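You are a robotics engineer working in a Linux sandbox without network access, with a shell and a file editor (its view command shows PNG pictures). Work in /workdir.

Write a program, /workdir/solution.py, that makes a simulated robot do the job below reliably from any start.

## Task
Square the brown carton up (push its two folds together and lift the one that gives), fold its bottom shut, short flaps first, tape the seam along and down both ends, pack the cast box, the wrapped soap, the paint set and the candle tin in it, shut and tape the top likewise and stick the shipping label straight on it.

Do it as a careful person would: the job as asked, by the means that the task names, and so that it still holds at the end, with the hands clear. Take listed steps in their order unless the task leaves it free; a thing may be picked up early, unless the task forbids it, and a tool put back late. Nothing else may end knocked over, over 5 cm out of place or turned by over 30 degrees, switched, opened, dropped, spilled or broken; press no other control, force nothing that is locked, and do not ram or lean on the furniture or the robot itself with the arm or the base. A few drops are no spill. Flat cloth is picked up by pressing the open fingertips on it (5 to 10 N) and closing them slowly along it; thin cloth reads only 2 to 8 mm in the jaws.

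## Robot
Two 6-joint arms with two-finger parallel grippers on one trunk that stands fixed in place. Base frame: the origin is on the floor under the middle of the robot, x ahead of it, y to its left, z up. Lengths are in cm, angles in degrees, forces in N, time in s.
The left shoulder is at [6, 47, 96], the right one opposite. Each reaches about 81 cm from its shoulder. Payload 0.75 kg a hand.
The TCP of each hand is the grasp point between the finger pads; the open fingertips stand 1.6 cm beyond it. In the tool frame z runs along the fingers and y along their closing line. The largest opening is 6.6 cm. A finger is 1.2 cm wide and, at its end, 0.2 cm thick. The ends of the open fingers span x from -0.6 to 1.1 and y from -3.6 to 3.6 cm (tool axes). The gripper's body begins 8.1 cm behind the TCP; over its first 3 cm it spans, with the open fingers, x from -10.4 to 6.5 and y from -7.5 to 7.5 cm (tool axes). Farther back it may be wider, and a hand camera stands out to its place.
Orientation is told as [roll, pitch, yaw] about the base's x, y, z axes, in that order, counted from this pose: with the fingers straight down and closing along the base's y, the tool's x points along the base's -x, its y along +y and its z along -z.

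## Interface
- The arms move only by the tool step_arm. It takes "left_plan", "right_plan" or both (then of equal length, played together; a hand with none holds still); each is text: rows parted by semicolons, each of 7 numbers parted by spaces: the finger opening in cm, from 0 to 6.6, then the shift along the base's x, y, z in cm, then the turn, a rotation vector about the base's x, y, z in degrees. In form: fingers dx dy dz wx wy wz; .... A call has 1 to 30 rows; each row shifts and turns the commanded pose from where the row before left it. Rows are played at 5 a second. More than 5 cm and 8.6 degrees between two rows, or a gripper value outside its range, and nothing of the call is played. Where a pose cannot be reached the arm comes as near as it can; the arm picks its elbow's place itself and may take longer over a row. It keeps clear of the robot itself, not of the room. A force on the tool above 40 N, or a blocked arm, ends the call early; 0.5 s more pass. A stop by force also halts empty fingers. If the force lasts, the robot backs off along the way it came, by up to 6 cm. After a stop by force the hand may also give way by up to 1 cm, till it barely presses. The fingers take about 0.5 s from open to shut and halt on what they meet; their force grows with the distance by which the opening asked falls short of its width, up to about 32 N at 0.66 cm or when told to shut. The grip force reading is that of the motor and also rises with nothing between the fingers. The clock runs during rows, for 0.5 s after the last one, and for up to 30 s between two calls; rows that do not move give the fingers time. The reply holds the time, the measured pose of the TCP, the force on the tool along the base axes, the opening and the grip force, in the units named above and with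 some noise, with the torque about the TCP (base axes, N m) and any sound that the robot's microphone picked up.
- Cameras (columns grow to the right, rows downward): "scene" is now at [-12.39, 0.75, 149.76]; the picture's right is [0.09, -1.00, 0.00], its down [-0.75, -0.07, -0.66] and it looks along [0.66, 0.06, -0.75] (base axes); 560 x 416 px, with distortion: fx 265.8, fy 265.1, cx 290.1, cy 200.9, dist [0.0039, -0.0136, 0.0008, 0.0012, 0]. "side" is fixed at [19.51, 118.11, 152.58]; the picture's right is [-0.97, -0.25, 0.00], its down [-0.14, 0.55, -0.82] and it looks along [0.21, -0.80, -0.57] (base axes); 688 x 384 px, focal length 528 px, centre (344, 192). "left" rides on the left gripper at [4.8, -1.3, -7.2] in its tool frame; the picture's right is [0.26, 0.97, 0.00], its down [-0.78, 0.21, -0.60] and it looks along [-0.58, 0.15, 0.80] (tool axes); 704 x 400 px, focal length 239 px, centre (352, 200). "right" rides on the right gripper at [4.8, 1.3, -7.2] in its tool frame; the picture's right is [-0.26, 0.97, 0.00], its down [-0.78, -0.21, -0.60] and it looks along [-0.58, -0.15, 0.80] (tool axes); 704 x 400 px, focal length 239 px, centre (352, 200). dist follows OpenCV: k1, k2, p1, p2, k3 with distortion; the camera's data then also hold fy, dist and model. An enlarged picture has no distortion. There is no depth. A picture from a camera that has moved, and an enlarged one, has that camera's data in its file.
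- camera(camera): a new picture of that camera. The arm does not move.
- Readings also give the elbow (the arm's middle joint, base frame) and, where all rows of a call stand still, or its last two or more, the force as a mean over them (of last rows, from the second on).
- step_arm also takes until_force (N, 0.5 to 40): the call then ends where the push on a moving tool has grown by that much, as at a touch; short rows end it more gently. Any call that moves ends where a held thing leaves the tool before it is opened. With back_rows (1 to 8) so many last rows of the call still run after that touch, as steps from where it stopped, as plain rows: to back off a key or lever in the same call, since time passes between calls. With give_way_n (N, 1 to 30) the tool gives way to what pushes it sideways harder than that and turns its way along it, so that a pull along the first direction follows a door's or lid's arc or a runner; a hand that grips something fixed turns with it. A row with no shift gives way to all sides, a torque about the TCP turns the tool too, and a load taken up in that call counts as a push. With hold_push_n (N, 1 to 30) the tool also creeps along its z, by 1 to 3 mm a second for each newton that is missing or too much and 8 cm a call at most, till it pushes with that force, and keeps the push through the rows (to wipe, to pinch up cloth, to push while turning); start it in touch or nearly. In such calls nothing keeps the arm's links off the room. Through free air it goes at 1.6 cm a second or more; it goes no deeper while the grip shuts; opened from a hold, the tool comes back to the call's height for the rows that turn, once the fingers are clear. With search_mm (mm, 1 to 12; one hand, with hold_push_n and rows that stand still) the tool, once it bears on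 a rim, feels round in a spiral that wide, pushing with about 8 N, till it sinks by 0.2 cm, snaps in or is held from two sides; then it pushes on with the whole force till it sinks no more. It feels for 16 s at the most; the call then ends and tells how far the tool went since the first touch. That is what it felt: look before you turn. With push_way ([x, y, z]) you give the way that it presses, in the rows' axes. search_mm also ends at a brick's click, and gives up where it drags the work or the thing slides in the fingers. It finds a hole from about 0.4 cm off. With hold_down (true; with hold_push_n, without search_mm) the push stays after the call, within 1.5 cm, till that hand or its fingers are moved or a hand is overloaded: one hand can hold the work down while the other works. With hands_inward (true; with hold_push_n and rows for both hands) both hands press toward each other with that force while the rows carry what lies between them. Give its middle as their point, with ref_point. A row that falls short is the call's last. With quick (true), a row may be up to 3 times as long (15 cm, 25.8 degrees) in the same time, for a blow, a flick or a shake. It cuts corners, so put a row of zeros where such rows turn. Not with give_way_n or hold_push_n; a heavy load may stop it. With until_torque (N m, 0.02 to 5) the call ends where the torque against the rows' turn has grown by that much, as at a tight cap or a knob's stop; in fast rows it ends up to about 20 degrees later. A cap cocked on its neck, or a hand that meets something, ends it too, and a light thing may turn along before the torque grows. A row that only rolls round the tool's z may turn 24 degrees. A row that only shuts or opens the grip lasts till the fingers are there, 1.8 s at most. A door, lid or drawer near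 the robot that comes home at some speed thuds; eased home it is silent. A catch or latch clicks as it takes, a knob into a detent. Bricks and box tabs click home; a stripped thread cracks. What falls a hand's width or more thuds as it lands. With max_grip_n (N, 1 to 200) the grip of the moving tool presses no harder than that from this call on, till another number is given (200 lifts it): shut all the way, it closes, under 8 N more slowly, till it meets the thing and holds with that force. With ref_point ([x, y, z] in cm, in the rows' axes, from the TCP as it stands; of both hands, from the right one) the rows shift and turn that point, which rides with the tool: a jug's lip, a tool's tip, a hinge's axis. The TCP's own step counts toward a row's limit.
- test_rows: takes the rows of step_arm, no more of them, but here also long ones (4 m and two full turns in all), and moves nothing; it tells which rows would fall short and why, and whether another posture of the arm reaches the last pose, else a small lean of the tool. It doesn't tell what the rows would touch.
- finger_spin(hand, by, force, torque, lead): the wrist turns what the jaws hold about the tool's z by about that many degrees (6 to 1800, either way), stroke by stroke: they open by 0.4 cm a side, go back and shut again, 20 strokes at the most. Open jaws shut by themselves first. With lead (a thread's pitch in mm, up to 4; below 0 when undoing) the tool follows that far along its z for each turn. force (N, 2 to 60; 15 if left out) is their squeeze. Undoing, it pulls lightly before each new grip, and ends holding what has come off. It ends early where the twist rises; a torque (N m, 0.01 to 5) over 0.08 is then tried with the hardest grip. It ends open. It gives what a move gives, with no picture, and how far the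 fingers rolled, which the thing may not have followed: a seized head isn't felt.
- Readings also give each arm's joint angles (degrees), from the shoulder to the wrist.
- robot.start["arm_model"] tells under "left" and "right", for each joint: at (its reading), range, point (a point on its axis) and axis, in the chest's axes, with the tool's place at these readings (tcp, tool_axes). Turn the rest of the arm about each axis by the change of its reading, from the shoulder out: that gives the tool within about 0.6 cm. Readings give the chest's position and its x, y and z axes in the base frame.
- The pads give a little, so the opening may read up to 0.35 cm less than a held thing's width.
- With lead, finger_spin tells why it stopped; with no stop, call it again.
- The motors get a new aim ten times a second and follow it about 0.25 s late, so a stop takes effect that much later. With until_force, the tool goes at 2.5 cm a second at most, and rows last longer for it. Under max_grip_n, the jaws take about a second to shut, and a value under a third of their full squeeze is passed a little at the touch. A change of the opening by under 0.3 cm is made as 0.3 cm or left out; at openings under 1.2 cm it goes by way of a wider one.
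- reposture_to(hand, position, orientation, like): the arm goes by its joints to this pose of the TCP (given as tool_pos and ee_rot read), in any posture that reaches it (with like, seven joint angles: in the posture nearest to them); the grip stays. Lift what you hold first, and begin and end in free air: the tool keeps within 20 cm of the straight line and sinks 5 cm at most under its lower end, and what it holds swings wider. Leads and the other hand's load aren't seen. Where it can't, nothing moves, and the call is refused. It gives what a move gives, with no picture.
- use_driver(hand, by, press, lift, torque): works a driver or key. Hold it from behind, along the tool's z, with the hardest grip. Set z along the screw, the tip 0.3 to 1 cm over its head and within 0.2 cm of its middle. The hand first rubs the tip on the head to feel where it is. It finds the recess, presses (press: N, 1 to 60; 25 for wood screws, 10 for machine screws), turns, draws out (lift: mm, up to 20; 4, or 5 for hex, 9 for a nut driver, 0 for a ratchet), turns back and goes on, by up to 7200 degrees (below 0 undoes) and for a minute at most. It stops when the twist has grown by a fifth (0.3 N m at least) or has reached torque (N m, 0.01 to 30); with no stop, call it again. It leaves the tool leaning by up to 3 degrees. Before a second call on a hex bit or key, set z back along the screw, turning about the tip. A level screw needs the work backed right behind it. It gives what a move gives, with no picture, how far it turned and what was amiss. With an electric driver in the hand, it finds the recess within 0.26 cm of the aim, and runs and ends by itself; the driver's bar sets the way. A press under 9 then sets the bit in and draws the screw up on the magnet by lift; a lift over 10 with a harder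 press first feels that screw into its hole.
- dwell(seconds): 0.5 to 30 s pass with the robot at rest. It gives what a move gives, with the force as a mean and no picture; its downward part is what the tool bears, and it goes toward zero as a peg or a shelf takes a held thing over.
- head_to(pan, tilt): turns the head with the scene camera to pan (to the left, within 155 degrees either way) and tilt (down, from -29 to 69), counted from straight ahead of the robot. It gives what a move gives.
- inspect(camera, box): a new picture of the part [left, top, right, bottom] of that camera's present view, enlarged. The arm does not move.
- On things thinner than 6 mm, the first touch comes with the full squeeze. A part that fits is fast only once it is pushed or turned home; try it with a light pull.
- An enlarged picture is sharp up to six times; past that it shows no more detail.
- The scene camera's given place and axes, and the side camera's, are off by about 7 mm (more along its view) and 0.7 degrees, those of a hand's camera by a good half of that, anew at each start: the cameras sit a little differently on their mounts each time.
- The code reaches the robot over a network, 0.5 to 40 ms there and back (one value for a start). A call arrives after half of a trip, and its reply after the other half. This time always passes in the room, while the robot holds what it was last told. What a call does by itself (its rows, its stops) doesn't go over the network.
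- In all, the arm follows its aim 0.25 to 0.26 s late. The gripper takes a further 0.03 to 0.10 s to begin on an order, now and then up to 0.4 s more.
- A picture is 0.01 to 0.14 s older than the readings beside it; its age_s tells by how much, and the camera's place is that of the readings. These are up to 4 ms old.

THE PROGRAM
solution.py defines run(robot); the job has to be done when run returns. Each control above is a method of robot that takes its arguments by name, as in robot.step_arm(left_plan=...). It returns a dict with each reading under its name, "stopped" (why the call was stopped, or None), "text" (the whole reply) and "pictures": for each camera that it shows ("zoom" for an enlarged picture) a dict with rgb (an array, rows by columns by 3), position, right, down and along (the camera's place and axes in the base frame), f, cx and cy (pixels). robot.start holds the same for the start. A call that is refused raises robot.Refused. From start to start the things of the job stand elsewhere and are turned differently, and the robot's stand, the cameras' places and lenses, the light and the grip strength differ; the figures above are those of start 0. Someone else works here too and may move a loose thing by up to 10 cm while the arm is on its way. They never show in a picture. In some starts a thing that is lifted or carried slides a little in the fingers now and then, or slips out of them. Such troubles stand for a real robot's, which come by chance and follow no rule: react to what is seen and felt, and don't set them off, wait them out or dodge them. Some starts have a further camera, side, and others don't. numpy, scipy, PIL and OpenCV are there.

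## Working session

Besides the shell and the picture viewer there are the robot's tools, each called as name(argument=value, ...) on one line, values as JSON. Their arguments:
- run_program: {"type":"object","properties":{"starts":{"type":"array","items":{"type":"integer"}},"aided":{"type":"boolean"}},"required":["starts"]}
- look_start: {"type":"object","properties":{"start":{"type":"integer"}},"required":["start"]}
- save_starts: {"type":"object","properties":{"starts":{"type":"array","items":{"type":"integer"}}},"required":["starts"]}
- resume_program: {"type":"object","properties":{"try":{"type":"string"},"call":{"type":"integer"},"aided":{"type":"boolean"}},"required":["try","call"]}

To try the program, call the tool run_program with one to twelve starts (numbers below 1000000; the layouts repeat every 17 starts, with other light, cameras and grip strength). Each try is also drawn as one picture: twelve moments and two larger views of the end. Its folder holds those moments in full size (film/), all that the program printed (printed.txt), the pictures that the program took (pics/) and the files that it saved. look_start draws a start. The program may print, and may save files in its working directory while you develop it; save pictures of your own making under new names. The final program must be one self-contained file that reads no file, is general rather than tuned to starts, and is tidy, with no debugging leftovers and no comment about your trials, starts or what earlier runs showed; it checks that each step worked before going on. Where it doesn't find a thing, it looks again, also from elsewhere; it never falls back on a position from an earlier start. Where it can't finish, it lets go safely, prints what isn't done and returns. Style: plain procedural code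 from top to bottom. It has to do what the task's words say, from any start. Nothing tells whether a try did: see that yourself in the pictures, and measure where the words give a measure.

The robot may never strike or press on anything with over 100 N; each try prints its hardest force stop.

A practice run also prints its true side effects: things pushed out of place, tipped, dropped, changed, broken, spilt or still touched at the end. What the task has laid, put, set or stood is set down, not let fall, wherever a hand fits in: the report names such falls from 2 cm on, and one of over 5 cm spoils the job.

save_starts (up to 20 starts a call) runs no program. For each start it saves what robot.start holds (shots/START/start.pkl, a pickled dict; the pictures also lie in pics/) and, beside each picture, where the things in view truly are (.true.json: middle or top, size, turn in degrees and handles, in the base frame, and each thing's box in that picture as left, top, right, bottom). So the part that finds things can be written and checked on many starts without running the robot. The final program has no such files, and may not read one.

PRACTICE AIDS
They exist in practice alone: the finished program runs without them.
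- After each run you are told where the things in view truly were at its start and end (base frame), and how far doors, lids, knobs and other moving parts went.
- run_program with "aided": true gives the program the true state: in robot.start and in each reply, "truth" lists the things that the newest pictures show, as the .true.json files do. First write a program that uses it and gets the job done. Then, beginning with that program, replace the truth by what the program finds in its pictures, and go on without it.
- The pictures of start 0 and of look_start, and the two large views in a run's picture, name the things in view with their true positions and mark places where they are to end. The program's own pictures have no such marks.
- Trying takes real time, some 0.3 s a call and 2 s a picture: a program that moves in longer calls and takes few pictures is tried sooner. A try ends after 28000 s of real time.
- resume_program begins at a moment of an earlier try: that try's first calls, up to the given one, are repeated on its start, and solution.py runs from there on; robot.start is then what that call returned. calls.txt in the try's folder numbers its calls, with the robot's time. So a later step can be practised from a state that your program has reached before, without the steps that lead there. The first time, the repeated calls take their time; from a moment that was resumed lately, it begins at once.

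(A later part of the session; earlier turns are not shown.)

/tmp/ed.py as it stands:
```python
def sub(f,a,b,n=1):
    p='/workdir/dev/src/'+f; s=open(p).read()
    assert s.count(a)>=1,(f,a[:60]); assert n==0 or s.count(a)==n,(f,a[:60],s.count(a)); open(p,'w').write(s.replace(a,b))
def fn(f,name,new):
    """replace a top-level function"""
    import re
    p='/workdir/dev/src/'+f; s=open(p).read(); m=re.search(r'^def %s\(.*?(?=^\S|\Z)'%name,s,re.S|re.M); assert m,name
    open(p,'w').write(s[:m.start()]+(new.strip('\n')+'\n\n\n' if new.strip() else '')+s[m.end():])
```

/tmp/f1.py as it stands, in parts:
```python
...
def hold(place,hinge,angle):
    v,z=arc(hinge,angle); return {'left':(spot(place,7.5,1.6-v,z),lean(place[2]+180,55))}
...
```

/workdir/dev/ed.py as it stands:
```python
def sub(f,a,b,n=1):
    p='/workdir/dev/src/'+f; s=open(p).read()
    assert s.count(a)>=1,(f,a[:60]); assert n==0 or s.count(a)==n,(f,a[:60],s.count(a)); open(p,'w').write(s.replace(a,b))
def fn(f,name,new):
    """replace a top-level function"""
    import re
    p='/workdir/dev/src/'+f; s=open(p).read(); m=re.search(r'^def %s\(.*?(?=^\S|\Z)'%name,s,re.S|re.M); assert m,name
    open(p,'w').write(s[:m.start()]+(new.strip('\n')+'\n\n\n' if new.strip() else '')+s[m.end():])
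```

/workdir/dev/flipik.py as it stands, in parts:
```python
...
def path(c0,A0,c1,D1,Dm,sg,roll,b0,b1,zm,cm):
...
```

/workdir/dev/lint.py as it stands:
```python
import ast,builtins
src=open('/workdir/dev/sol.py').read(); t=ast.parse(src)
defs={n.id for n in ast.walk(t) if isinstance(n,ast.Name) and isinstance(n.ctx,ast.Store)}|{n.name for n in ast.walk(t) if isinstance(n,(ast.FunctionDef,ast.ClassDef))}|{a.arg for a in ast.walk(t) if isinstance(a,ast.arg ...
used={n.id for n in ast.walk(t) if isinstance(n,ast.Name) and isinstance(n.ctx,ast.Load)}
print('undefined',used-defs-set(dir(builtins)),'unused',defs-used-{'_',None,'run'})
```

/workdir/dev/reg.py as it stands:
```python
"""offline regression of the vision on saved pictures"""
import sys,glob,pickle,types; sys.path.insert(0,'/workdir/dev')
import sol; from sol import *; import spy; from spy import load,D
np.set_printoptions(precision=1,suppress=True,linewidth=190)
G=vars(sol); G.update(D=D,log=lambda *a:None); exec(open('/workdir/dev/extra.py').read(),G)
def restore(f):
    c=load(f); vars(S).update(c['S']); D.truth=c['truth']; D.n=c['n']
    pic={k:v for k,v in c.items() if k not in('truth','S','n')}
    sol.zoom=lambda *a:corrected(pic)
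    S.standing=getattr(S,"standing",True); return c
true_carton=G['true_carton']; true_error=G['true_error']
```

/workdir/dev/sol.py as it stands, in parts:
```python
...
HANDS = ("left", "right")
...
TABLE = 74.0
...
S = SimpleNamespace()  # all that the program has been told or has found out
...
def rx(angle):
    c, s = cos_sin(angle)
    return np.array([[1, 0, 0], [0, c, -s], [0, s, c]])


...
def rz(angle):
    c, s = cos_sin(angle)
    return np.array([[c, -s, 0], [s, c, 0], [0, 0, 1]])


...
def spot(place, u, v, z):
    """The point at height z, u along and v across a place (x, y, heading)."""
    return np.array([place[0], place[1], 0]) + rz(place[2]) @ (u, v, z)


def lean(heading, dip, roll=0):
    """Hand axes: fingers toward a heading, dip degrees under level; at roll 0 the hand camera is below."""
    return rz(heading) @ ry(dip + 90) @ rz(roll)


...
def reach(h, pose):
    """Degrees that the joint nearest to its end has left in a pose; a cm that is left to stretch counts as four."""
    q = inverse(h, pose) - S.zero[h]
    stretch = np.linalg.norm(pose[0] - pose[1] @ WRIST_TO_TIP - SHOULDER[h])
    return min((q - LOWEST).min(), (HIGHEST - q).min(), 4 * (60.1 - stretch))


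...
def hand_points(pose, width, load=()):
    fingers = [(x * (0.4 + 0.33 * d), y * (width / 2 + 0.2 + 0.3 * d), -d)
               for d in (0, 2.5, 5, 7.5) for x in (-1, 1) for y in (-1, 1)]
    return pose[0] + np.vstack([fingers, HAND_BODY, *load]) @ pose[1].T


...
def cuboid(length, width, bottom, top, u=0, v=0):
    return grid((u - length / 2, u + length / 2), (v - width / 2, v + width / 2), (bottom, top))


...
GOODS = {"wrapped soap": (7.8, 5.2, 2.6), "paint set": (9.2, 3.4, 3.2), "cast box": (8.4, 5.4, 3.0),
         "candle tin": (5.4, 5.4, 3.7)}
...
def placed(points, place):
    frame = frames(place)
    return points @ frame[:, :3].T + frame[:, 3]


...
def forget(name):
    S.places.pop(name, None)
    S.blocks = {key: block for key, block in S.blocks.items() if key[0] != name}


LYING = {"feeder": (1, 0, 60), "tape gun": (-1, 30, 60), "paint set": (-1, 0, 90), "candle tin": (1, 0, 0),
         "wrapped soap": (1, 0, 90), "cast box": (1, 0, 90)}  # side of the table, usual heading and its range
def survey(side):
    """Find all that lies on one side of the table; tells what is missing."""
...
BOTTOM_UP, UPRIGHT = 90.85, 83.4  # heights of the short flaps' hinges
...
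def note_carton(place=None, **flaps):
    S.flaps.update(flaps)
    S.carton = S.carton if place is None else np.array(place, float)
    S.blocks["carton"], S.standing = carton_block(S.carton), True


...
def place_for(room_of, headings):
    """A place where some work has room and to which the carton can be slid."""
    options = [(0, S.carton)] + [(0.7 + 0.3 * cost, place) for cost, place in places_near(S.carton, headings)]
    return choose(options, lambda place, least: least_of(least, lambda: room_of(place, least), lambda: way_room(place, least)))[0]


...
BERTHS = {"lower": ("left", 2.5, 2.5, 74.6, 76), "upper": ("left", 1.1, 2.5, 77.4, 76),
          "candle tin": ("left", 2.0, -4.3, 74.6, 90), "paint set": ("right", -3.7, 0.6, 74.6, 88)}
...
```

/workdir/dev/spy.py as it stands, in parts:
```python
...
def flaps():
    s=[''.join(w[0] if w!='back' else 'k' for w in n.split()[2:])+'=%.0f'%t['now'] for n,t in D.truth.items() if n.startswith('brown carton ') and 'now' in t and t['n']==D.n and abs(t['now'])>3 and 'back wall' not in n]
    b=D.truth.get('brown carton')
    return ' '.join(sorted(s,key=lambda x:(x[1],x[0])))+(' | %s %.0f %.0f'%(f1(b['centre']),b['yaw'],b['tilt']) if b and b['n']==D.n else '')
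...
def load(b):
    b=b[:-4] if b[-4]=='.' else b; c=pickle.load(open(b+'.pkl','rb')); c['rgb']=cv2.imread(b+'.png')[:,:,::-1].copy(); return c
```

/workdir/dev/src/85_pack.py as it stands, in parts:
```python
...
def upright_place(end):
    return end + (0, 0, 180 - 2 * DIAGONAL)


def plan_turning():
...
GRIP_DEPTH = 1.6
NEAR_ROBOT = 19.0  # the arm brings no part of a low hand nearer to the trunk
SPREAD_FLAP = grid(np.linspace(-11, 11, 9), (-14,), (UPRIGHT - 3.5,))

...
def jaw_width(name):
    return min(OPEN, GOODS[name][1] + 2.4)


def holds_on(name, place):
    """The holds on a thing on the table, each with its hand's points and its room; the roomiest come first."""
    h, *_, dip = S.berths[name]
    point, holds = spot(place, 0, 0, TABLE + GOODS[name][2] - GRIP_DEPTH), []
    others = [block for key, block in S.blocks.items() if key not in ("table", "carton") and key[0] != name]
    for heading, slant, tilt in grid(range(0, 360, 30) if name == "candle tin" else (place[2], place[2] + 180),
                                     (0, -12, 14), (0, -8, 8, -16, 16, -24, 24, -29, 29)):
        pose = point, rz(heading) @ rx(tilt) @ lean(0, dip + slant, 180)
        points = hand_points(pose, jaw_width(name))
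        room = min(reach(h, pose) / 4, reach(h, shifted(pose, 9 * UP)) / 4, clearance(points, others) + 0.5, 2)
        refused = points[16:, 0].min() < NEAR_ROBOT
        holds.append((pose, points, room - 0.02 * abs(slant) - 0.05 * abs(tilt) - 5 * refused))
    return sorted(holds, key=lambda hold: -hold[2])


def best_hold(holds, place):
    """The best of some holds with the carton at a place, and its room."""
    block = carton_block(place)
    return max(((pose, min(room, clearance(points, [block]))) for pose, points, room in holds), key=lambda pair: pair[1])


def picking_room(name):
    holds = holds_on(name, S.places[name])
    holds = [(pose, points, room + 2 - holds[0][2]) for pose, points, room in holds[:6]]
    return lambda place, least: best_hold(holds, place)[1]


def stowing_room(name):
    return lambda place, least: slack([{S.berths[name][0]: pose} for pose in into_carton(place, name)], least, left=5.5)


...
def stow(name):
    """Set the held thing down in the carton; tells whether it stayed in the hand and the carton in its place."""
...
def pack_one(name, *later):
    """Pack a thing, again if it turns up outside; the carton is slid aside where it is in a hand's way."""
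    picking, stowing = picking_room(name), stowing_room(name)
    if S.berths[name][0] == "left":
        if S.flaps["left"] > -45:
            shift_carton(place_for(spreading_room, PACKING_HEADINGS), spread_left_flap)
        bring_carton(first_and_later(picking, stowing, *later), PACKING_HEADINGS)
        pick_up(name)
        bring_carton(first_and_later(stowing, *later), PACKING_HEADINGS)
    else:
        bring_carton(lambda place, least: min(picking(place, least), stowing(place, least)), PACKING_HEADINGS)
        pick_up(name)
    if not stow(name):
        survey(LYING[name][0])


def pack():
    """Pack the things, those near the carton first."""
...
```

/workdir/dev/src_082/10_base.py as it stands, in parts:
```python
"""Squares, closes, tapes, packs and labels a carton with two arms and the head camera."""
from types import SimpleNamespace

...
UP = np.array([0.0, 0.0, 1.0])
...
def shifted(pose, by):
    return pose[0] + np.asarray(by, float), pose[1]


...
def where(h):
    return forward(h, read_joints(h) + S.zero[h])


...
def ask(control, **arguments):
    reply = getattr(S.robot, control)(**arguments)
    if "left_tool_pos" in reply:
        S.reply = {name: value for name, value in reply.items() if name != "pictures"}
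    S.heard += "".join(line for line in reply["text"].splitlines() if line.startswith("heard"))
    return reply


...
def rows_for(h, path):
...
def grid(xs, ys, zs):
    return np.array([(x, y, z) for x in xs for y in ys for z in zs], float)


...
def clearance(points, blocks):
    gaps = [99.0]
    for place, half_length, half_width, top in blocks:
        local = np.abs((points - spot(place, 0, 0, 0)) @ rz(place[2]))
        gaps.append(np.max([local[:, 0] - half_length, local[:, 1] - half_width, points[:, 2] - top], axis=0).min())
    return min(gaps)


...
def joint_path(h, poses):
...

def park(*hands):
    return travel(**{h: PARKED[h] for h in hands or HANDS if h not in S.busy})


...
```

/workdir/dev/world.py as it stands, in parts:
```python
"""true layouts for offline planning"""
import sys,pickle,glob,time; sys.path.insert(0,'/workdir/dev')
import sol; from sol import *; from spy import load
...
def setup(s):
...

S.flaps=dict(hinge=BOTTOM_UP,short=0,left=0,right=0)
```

```bash
cd /workdir; python3 - <<'E'
import sys; sys.path.insert(0,'/workdir/dev')
from ed import *
sub('85_pack.py','''    if not stow(name):
        survey(LYING[name][0])
''','''    if not stow(name) and name in survey(LYING[name][0]):
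        S.doubts.append("the %s may not lie well in the carton" % name)
''')
E
./build > /dev/null; sed -i 's/^S.flaps=dict(hinge=BOTTOM_UP,short=0,left=0,right=0)/S.flaps=dict(hinge=BOTTOM_UP,short=0,left=0,right=0); S.slip=np.zeros(6)/' dev/world.py; cat > /tmp/p2.py <<'E'
import sys; sys.path.insert(0,'/workdir/dev')
from world import *
OUT=[]
def shift(place,meanwhile=None):
    note_carton(place); OUT.append('>%s%.1f'%(str(place.round(0).astype(int)).replace(' ',',').replace(',,',','),ROOMS[-1]))
    if meanwhile: note_carton(left=-61)
def pick(name):
    h=S.berths[name][0]; hold,room=best_hold(holds_on(name,S.places[name]),S.carton); length,width,height=GOODS[name]
    S.load[h]=[(placed(cuboid(length, width, TABLE, TABLE + height), S.places[name]) - hold[0]) @ hold[1]]
    OUT.append('%s(%.1f t%.0f'%(name[:3],room,np.degrees(np.arcsin(hold[1][2,1])))); forget(name)
def stow_(name):
    OUT.append('%.1f)'%stowing_room(name)(S.carton,-9)); S.load={h:[] for h in HANDS}; return True
sol.shift_carton=shift; sol.pick_up=pick; sol.stow=stow_
for s in map(int,sys.argv[1:]):
    setup(s); t0=time.time(); S.flaps=dict(hinge=BOTTOM_UP,short=0,left=0,right=0); OUT.clear()
    note_carton(np.array([36+6*(s==0),-5,100.])); cl=place_for(closing_room,range(145,176,5)); r4=ROOMS[-1]
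    note_carton(cl,short=95,left=90,right=90); S.flaps['hinge']=UPRIGHT; m,e,d=plan_turning(); rf=ROOMS[-2:]
    note_carton(upright_place(e),short=0,left=0,right=0); pack()
    fin=place_for(finishing_room,range(145,176,5))
    print(s,'close',cl,'%.1f'%r4,'flip %.1f %.1f'%tuple(rf),*OUT,'fin',fin,'%.1f'%ROOMS[-1],'t%.0f'%(time.time()-t0),flush=True)
E
python3 /tmp/p2.py 0 1 2 3 4 5 6 7 > /tmp/o1 2>&1 & python3 /tmp/p2.py 8 9 10 11 12 13 14 15 16 > /tmp/o2 2>&1; wait; cat /tmp/o1 /tmp/o2
```

```text
0 close [ 41.  -9. 160.] -0.3 flip 2.0 2.0 >[,44,-6,221]0.9 wra(1.4 t-8 >[,42,-3,200]1.3 1.5) cas(2.0 t0 0.9) can(2.0 t0 >[,41,,2,190]1.3 2.0) >[,41,-6,190]2.0 pai(2.0 t0 2.5) fin [ 41.  -6. 155.] 1.4 t26
1 close [ 37.5  -7.5 155. ] 2.0 flip 2.0 2.0 >[,38,-6,231]1.0 cas(0.7 t0 >[,38,-6,190]1.3 1.9) wra(1.6 t8 >[,33,-3,190]2.0 3.9) can(2.0 t0 2.6) pai(1.6 t8 4.6) fin [ 34.5 -10.5 175. ] 1.9 t19
2 close [ 36.  -6. 160.] 2.0 flip 2.0 2.0 >[,38,-6,231]1.3 cas(2.0 t0 >[,33,-3,190]2.0 3.6) wra(2.0 t0 3.9) can(2.0 t0 2.6) pai(0.8 t24 4.6) fin [ 34.5  -4.5 170. ] 1.9 t7
3 close [ 33.  -10.5 170. ] 2.0 flip 2.0 2.0 >[,34,-14,200]1.3 wra(1.0 t0 >[,33,-9,180]1.3 1.5) cas(2.0 t0 0.7) can(2.0 t0 >[,33,-3,150]1.3 2.1) pai(0.8 t24 4.5) fin [ 34.5  -6.  160. ] 1.9 t37
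4 close [ 36.  -6. 160.] 2.0 flip 2.0 2.0 >[,38,-6,231]1.3 cas(0.8 t24 >[,33,-3,190]2.0 3.6) wra(2.0 t0 3.9) can(2.0 t0 2.6) pai(0.8 t-24 4.6) fin [ 34.5  -4.5 170. ] 1.9 t8
5 close [ 36.  -6. 160.] 2.0 flip 2.0 2.0 >[,38,-6,231]1.3 cas(1.6 t8 >[,33,-3,190]2.0 3.6) wra(1.9 t0 3.9) can(2.0 t0 2.6) pai(1.2 t16 4.6) fin [ 34.5  -4.5 170. ] 1.9 t8
6 close [ 36.  -6. 160.] 2.0 flip 2.0 2.0 >[,38,-6,231]1.0 >[,38,-8,200]1.3 cas(1.5 t-8 >[,33,-3,190]2.0 3.6) can(2.0 t0 2.6) wra(2.0 t0 3.9) pai(1.2 t16 4.6) fin [ 34.5  -4.5 170. ] 1.9 t14
7 close [ 36.  -6. 160.] 2.0 flip 2.0 2.0 >[,38,-6,231]1.3 cas(2.0 t0 >[,36,-2,190]1.9 4.6) wra(1.9 t0 4.9) can(2.0 t0 2.4) pai(2.0 t0 1.9) fin [ 36.  -9. 175.] 1.9 t12
8 close [ 36.  -6. 160.] 2.0 flip 2.0 2.0 >[,38,-6,231]1.0 wra(1.1 t-8 >[,33,-3,190]2.0 3.6) cas(2.0 t0 3.9) can(2.0 t0 2.6) pai(1.6 t8 4.6) fin [ 34.5  -4.5 170. ] 1.9 t17
9 close [ 36.  -6. 160.] 2.0 flip 2.0 2.0 >[,38,-6,231]1.3 wra(1.7 t0 >[,33,-3,190]2.0 3.6) cas(0.8 t24 3.9) can(2.0 t0 2.6) pai(1.0 t-16 4.6) fin [ 34.5  -4.5 170. ] 1.9 t8
10 close [ 27.  -13.5 175. ] -0.1 flip 2.0 2.0 >[,39,-9,231]1.0 >[,42,-15,200]1.3 wra(1.6 t-8 >[,32,-4,180]1.8 4.0) cas(1.8 t0 5.2) can(2.0 t0 1.9) pai(0.5 t29 6.0) fin [ 33.  -16.5 160. ] 0.9 t33
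11 close [ 36.  -6. 160.] 2.0 flip 2.0 2.0 >[,38,-6,231]1.3 cas(1.8 t0 >[,33,-3,190]2.0 3.6) can(2.0 t0 2.6) wra(2.0 t0 3.9) pai(0.8 t24 4.6) fin [ 34.5  -4.5 170. ] 1.9 t8
12 close [ 36.  -6. 160.] 2.0 flip 2.0 2.0 >[,38,-6,231]1.3 can(1.8 t0 >[,38,-2,200]1.3 1.6) >[,36,-6,190]1.9 wra(1.8 t0 2.6) cas(2.0 t0 1.9) pai(2.0 t0 5.0) fin [ 36.  -6. 165.] 1.9 t13
13 close [ 36.  -6. 160.] 2.0 flip 2.0 2.0 >[,38,-6,231]1.3 cas(2.0 t0 >[,33,-3,190]2.0 3.6) can(2.0 t0 2.6) wra(2.0 t0 3.9) pai(1.2 t16 4.6) fin [ 34.5  -4.5 170. ] 1.9 t7
14 close [ 36.  -6. 160.] 2.0 flip 2.0 2.0 >[,38,-6,231]1.3 wra(1.6 t0 >[,33,-3,190]2.0 3.6) can(2.0 t0 2.6) cas(2.0 t0 3.9) pai(0.8 t-24 4.6) fin [ 34.5  -4.5 170. ] 1.9 t9
15 close [ 31.5 -12.  170. ] 0.8 flip 2.0 2.0 >[,36,-12,231]0.7 >[,38,-14,200]1.3 wra(1.7 t0 >[,36,-8,190]1.3 1.3) >[,39,-10,190]1.3 cas(1.5 t8 >[,33,-3,180]2.0 5.5) can(2.0 t0 2.5) pai(1.2 t16 4.6) fin [ 34.5  -9.  175. ] 1.9 t37
16 close [ 36.  -6. 160.] 2.0 flip 2.0 2.0 >[,38,-6,231]1.3 cas(2.0 t0 >[,33,-3,190]2.0 3.6) wra(-0.5 t-8 3.9) can(2.0 t0 2.6) pai(2.0 t0 4.6) fin [ 34.5  -4.5 170. ] 1.9 t8
```

```bash
cd /workdir; cat > /tmp/p3.py <<'E'
import sys; sys.path.insert(0,'/workdir/dev')
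from world import *
for s in range(17):
    setup(s); S.berths=BERTHS|{'cast box':BERTHS['lower'],'wrapped soap':BERTHS['upper']}; row=[]
    for n in GOODS:
        p=S.places[n]; h,*_,dip=S.berths[n]
        if n=='candle tin': continue
        xs=[]
        for tilt in (0,8,16):
            xs.append(max(hand_points((spot(p,0,0,76),rz(hd)@rx(t)@lean(0,dip+sl,180)),6)[16:,0].min() for hd in (p[2],p[2]+180) for t in (tilt,-tilt) for sl in (0,-12,14) if reach(h,(spot(p,0,0,76),rz(hd)@rx(t)@lean(0,dip+sl,180)))>3 or (hd==p[2] and sl==0)))
        if xs[0]<20: row.append('%s %s %s'%(n[:5],p,np.array(xs)))
    print(s,*row)
E
python3 /tmp/p3.py; for s in 187 192 202 197; do ./lgs 082_start$s 6 6 | grep -E "again|holds|missed|pick_up" | sed -E 's/ +/ /g' | cut -c1-140 | grep -E -A1 "paint|cast" | head -8; echo; done
```

```text
0
1 paint [ 26.4 -44.4 -85. ] [18.9 20.2 21.7] cast  [ 27.   10.8 -88. ] [19.6 20.8 22.1]
2 paint [ 22.9 -32.3 -76. ] [15.7 16.9 18.3]
3 paint [  23.4  -33.4 -103. ] [16.1 17.4 18.8]
4 paint [ 23.6 -24.6 -79. ] [16.3 17.5 18.9] cast  [ 24.   23.3 106. ] [17.3 18.6 19.9]
5 paint [ 24.5 -37.  -88. ] [17.  18.3 19.6] cast  [ 25.5  17.5 -88. ] [18.1 19.3 20.6]
6 paint [ 24.5 -37.  -88. ] [17.  18.3 19.6]
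7 cast  [  25.9   20.  -113. ] [19.8 20.9 22.2]
8 paint [  25.7  -41.7 -109. ] [18.7 19.9 21.2]
9 paint [ 23.8 -37.  -84. ] [16.4 17.7 19.1] cast  [ 23.1  18.2 -88. ] [15.7 16.9 18.2]
10 paint [ 22.  -46.4 -85. ] [14.5 15.8 17.3]
11 paint [ 23.5 -31.2 -77. ] [16.2 17.5 18.9] cast  [  25.5   25.1 -113. ] [19.4 20.5 21.8]
12 paint [ 27.2 -38.6 -92. ] [19.7 21.  22.3]
13 paint [ 24.5 -37.  -88. ] [17.  18.3 19.6]
14 paint [ 22.7 -34.1 -77. ] [15.4 16.7 18.1]
15 paint [ 24.5 -47.  -88. ] [17.  18.3 19.6] cast  [ 25.5   7.5 -88. ] [18.1 19.3 20.6]
16
237 again cast box [38.95 32.57 72.03] err [-0.65 -0.13 0.03] 0.99
240 holds l e(-0.1,0.4,-0.0) F(2,-2,4) w5.4 fbf=89 kbf=87 ktf=-57 | (45.0,-11.5,79.0) -160 87
--
275 again paint set [ 37.89 -26.31 107.59] err [-1.31 0.19 13.59] 0.69
277 again paint set [ 38.35 -26.31 102.27] err [-0.85 0.19 8.27] 0.62
279 again paint set [ 37.93 -26.43 109.55] err [-1.27 0.07 15.55] 0.70
281 ! arrive<pick_up row 2 (right hand): F passed its limit at 40 N (the readings 
--

179 again cast box [ 25.88 17.65 -88.11] err [ 0.38 0.15 -0.11] 0.94
182 holds l e(-0.2,-0.3,-0.0) F(-5,4,3) w5.5 kbf=89 ktf=-58 | (43.2,-11.3,79.2) -132 91
--
226 again paint set [ 25.14 -36.7 -87.42] err [0.64 0.3 0.58] 0.67
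229 holds r e(-0.2,-0.3,0.1) F(3,1,6) w3.4 kbf=89 ktf=-58 | (35.4,-10.0,79.0) -169 89

307 again cast box [25.44 7.56 91.4 ] err [ 0.14 -0.04 0.4 ] 0.86
310 holds l e(-0.1,-0.1,-0.2) F(-2,3,4) w5.5 ktf=-54 | (40.2,-14.9,79.0) -160 90
--
357 again paint set [ 24.7 -47.05 -86.83] err [ 0.2 -0.05 1.17] 0.75
359 ! pick_up<pack ["right hand out of reach, approached as far as the arm can: row 1 (row 1: the arm would meet the robot's body; short by 
--
364 again paint set [ 24.72 -47.07 -87.63] err [ 0.22 -0.07 0.37] 0.79
366 ! pick_up<pack ["right hand out of reach, approached as far as the arm can: row 2 (row 2: the arm would meet the robot's body; short by 

312 again cast box [30.15 16.51 30.34] err [-0.25 -0.39 -0.66] 1.00
315 holds l e(0.1,-0.2,0.1) F(-1,2,3) w5.6 ktf=-39 | (31.7,-29.7,79.0) -180 90
--
359 again paint set [ 20.28 -46.57 -97.35] err [ -1.72 -0.17 -12.35] 0.52
360 again paint set [ 20.9 -44.53 -79.17] err [-1.1 1.87 5.83] 0.58
363 ! arrive<pick_up ["right hand out of reach, approached as far as the arm can: row 19 (row 19: the arm would meet the robot's body; short
--
371 again paint set [ 21.08 -46.73 -85.54] err [-0.92 -0.33 -0.54] 0.51
```

```bash
cd /workdir; cat > /tmp/e6.py <<'E'
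import sys; sys.path.insert(0,'/workdir/dev')
from ed import *
F='85_pack.py'
sub(F,'NEAR_ROBOT = 19.0  # the arm brings no part of a low hand nearer to the trunk\n','')
fn(F,'holds_on','''def holds_on(name, place):
    """The best holds on a thing on the table, each with its hand's points and its room."""
    h, *_, dip = S.berths[name]
    point, holds = spot(place, 0, 0, TABLE + GOODS[name][2] - GRIP_DEPTH), []
    others = [block for key, block in S.blocks.items() if key not in ("table", "carton") and key[0] != name]
    for heading, slant, tilt in grid(range(0, 360, 30) if name == "candle tin" else (place[2], place[2] + 180),
                                     (0, -12, 14), range(-30, 31, 6)):
        pose = point, rz(heading) @ rx(tilt) @ lean(0, dip + slant, 180)
        points = hand_points(pose, jaw_width(name))
        room = min(reach(h, pose) / 4, reach(h, shifted(pose, 9 * UP)) / 4, clearance(points, others) + 0.5, 2)
        if points[16:, 0].min() > 17:
            holds.append((pose, points, room - 0.02 * abs(slant) - 0.05 * abs(tilt)))
    holds.sort(key=lambda hold: -hold[2])
    return list(islice((hold for hold in holds if hold[1][16:, 0].min() > 20 or clear_of_trunk(h, hold[0])), 8))
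''')
sub(F,'for pose, points, room in holds[:6]]','for pose, points, room in holds]')
sub('10_base.py','from types import','from itertools import islice\nfrom types import')
sub('10_base.py','''def park(''','''def clear_of_trunk(h, pose):
    """Ask whether the arm would come down to a pose that is near the robot's trunk."""
    kept, path = (S.goal[h], S.aim[h], S.lag[h]), joint_path(h, [where(h), shifted(pose, (6, 0, 22))])
    rows = rows_for(h, path[::-4][::-1] + [shifted(pose, (-0.3, 0, -0.1))])
    S.goal[h], S.aim[h], S.lag[h] = kept
    return "robot's body" not in ask("test_rows", **{h + "_plan": rows})["text"]


def park(''')
E
python3 /tmp/e6.py; ./build >/dev/null; python3 dev/lint.py; python3 - <<'E'
import pickle
o=pickle.load(open('/workdir/runs/083_start10/out.pkl','rb'))
print([t for *_,t in o if 'fall short' not in t][0][:300])
E
sed -i 's/^sol.shift_carton=shift;/sol.clear_of_trunk=lambda h,p: hand_points(p,6)[16:,0].min()>18.2\nsol.shift_carton=shift;/' /tmp/p2.py; python3 /tmp/p2.py 9 10 4; ./build
```

```text
undefined set() unused set()
every row is in reach
9 close [ 36.  -6. 160.] 2.0 flip 2.0 2.0 >[,38,-6,231]1.3 wra(1.7 t0 >[,33,-3,190]2.0 3.6) cas(1.1 t18 3.9) can(2.0 t0 2.6) pai(1.2 t-12 4.6) fin [ 34.5  -4.5 170. ] 1.9 t8
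10 close [ 27.  -13.5 175. ] -0.1 flip 2.0 2.0 >[,39,-9,231]1.0 >[,40,-15,200]1.3 wra(1.7 t-6 >[,32,-4,180]1.8 4.0) cas(1.8 t0 5.2) can(2.0 t0 1.9) pai(0.8 t24 6.0) fin [ 33.  -16.5 160. ] 0.9 t34
4 close [ 36.  -6. 160.] 2.0 flip 2.0 2.0 >[,38,-6,231]1.3 cas(1.1 t18 >[,33,-3,190]2.0 3.6) wra(2.0 t0 3.9) can(2.0 t0 2.6) pai(1.2 t-12 4.6) fin [ 34.5  -4.5 170. ] 1.9 t7
```

```bash
cd /workdir
./build -u 4
```

```text
(no output)
```

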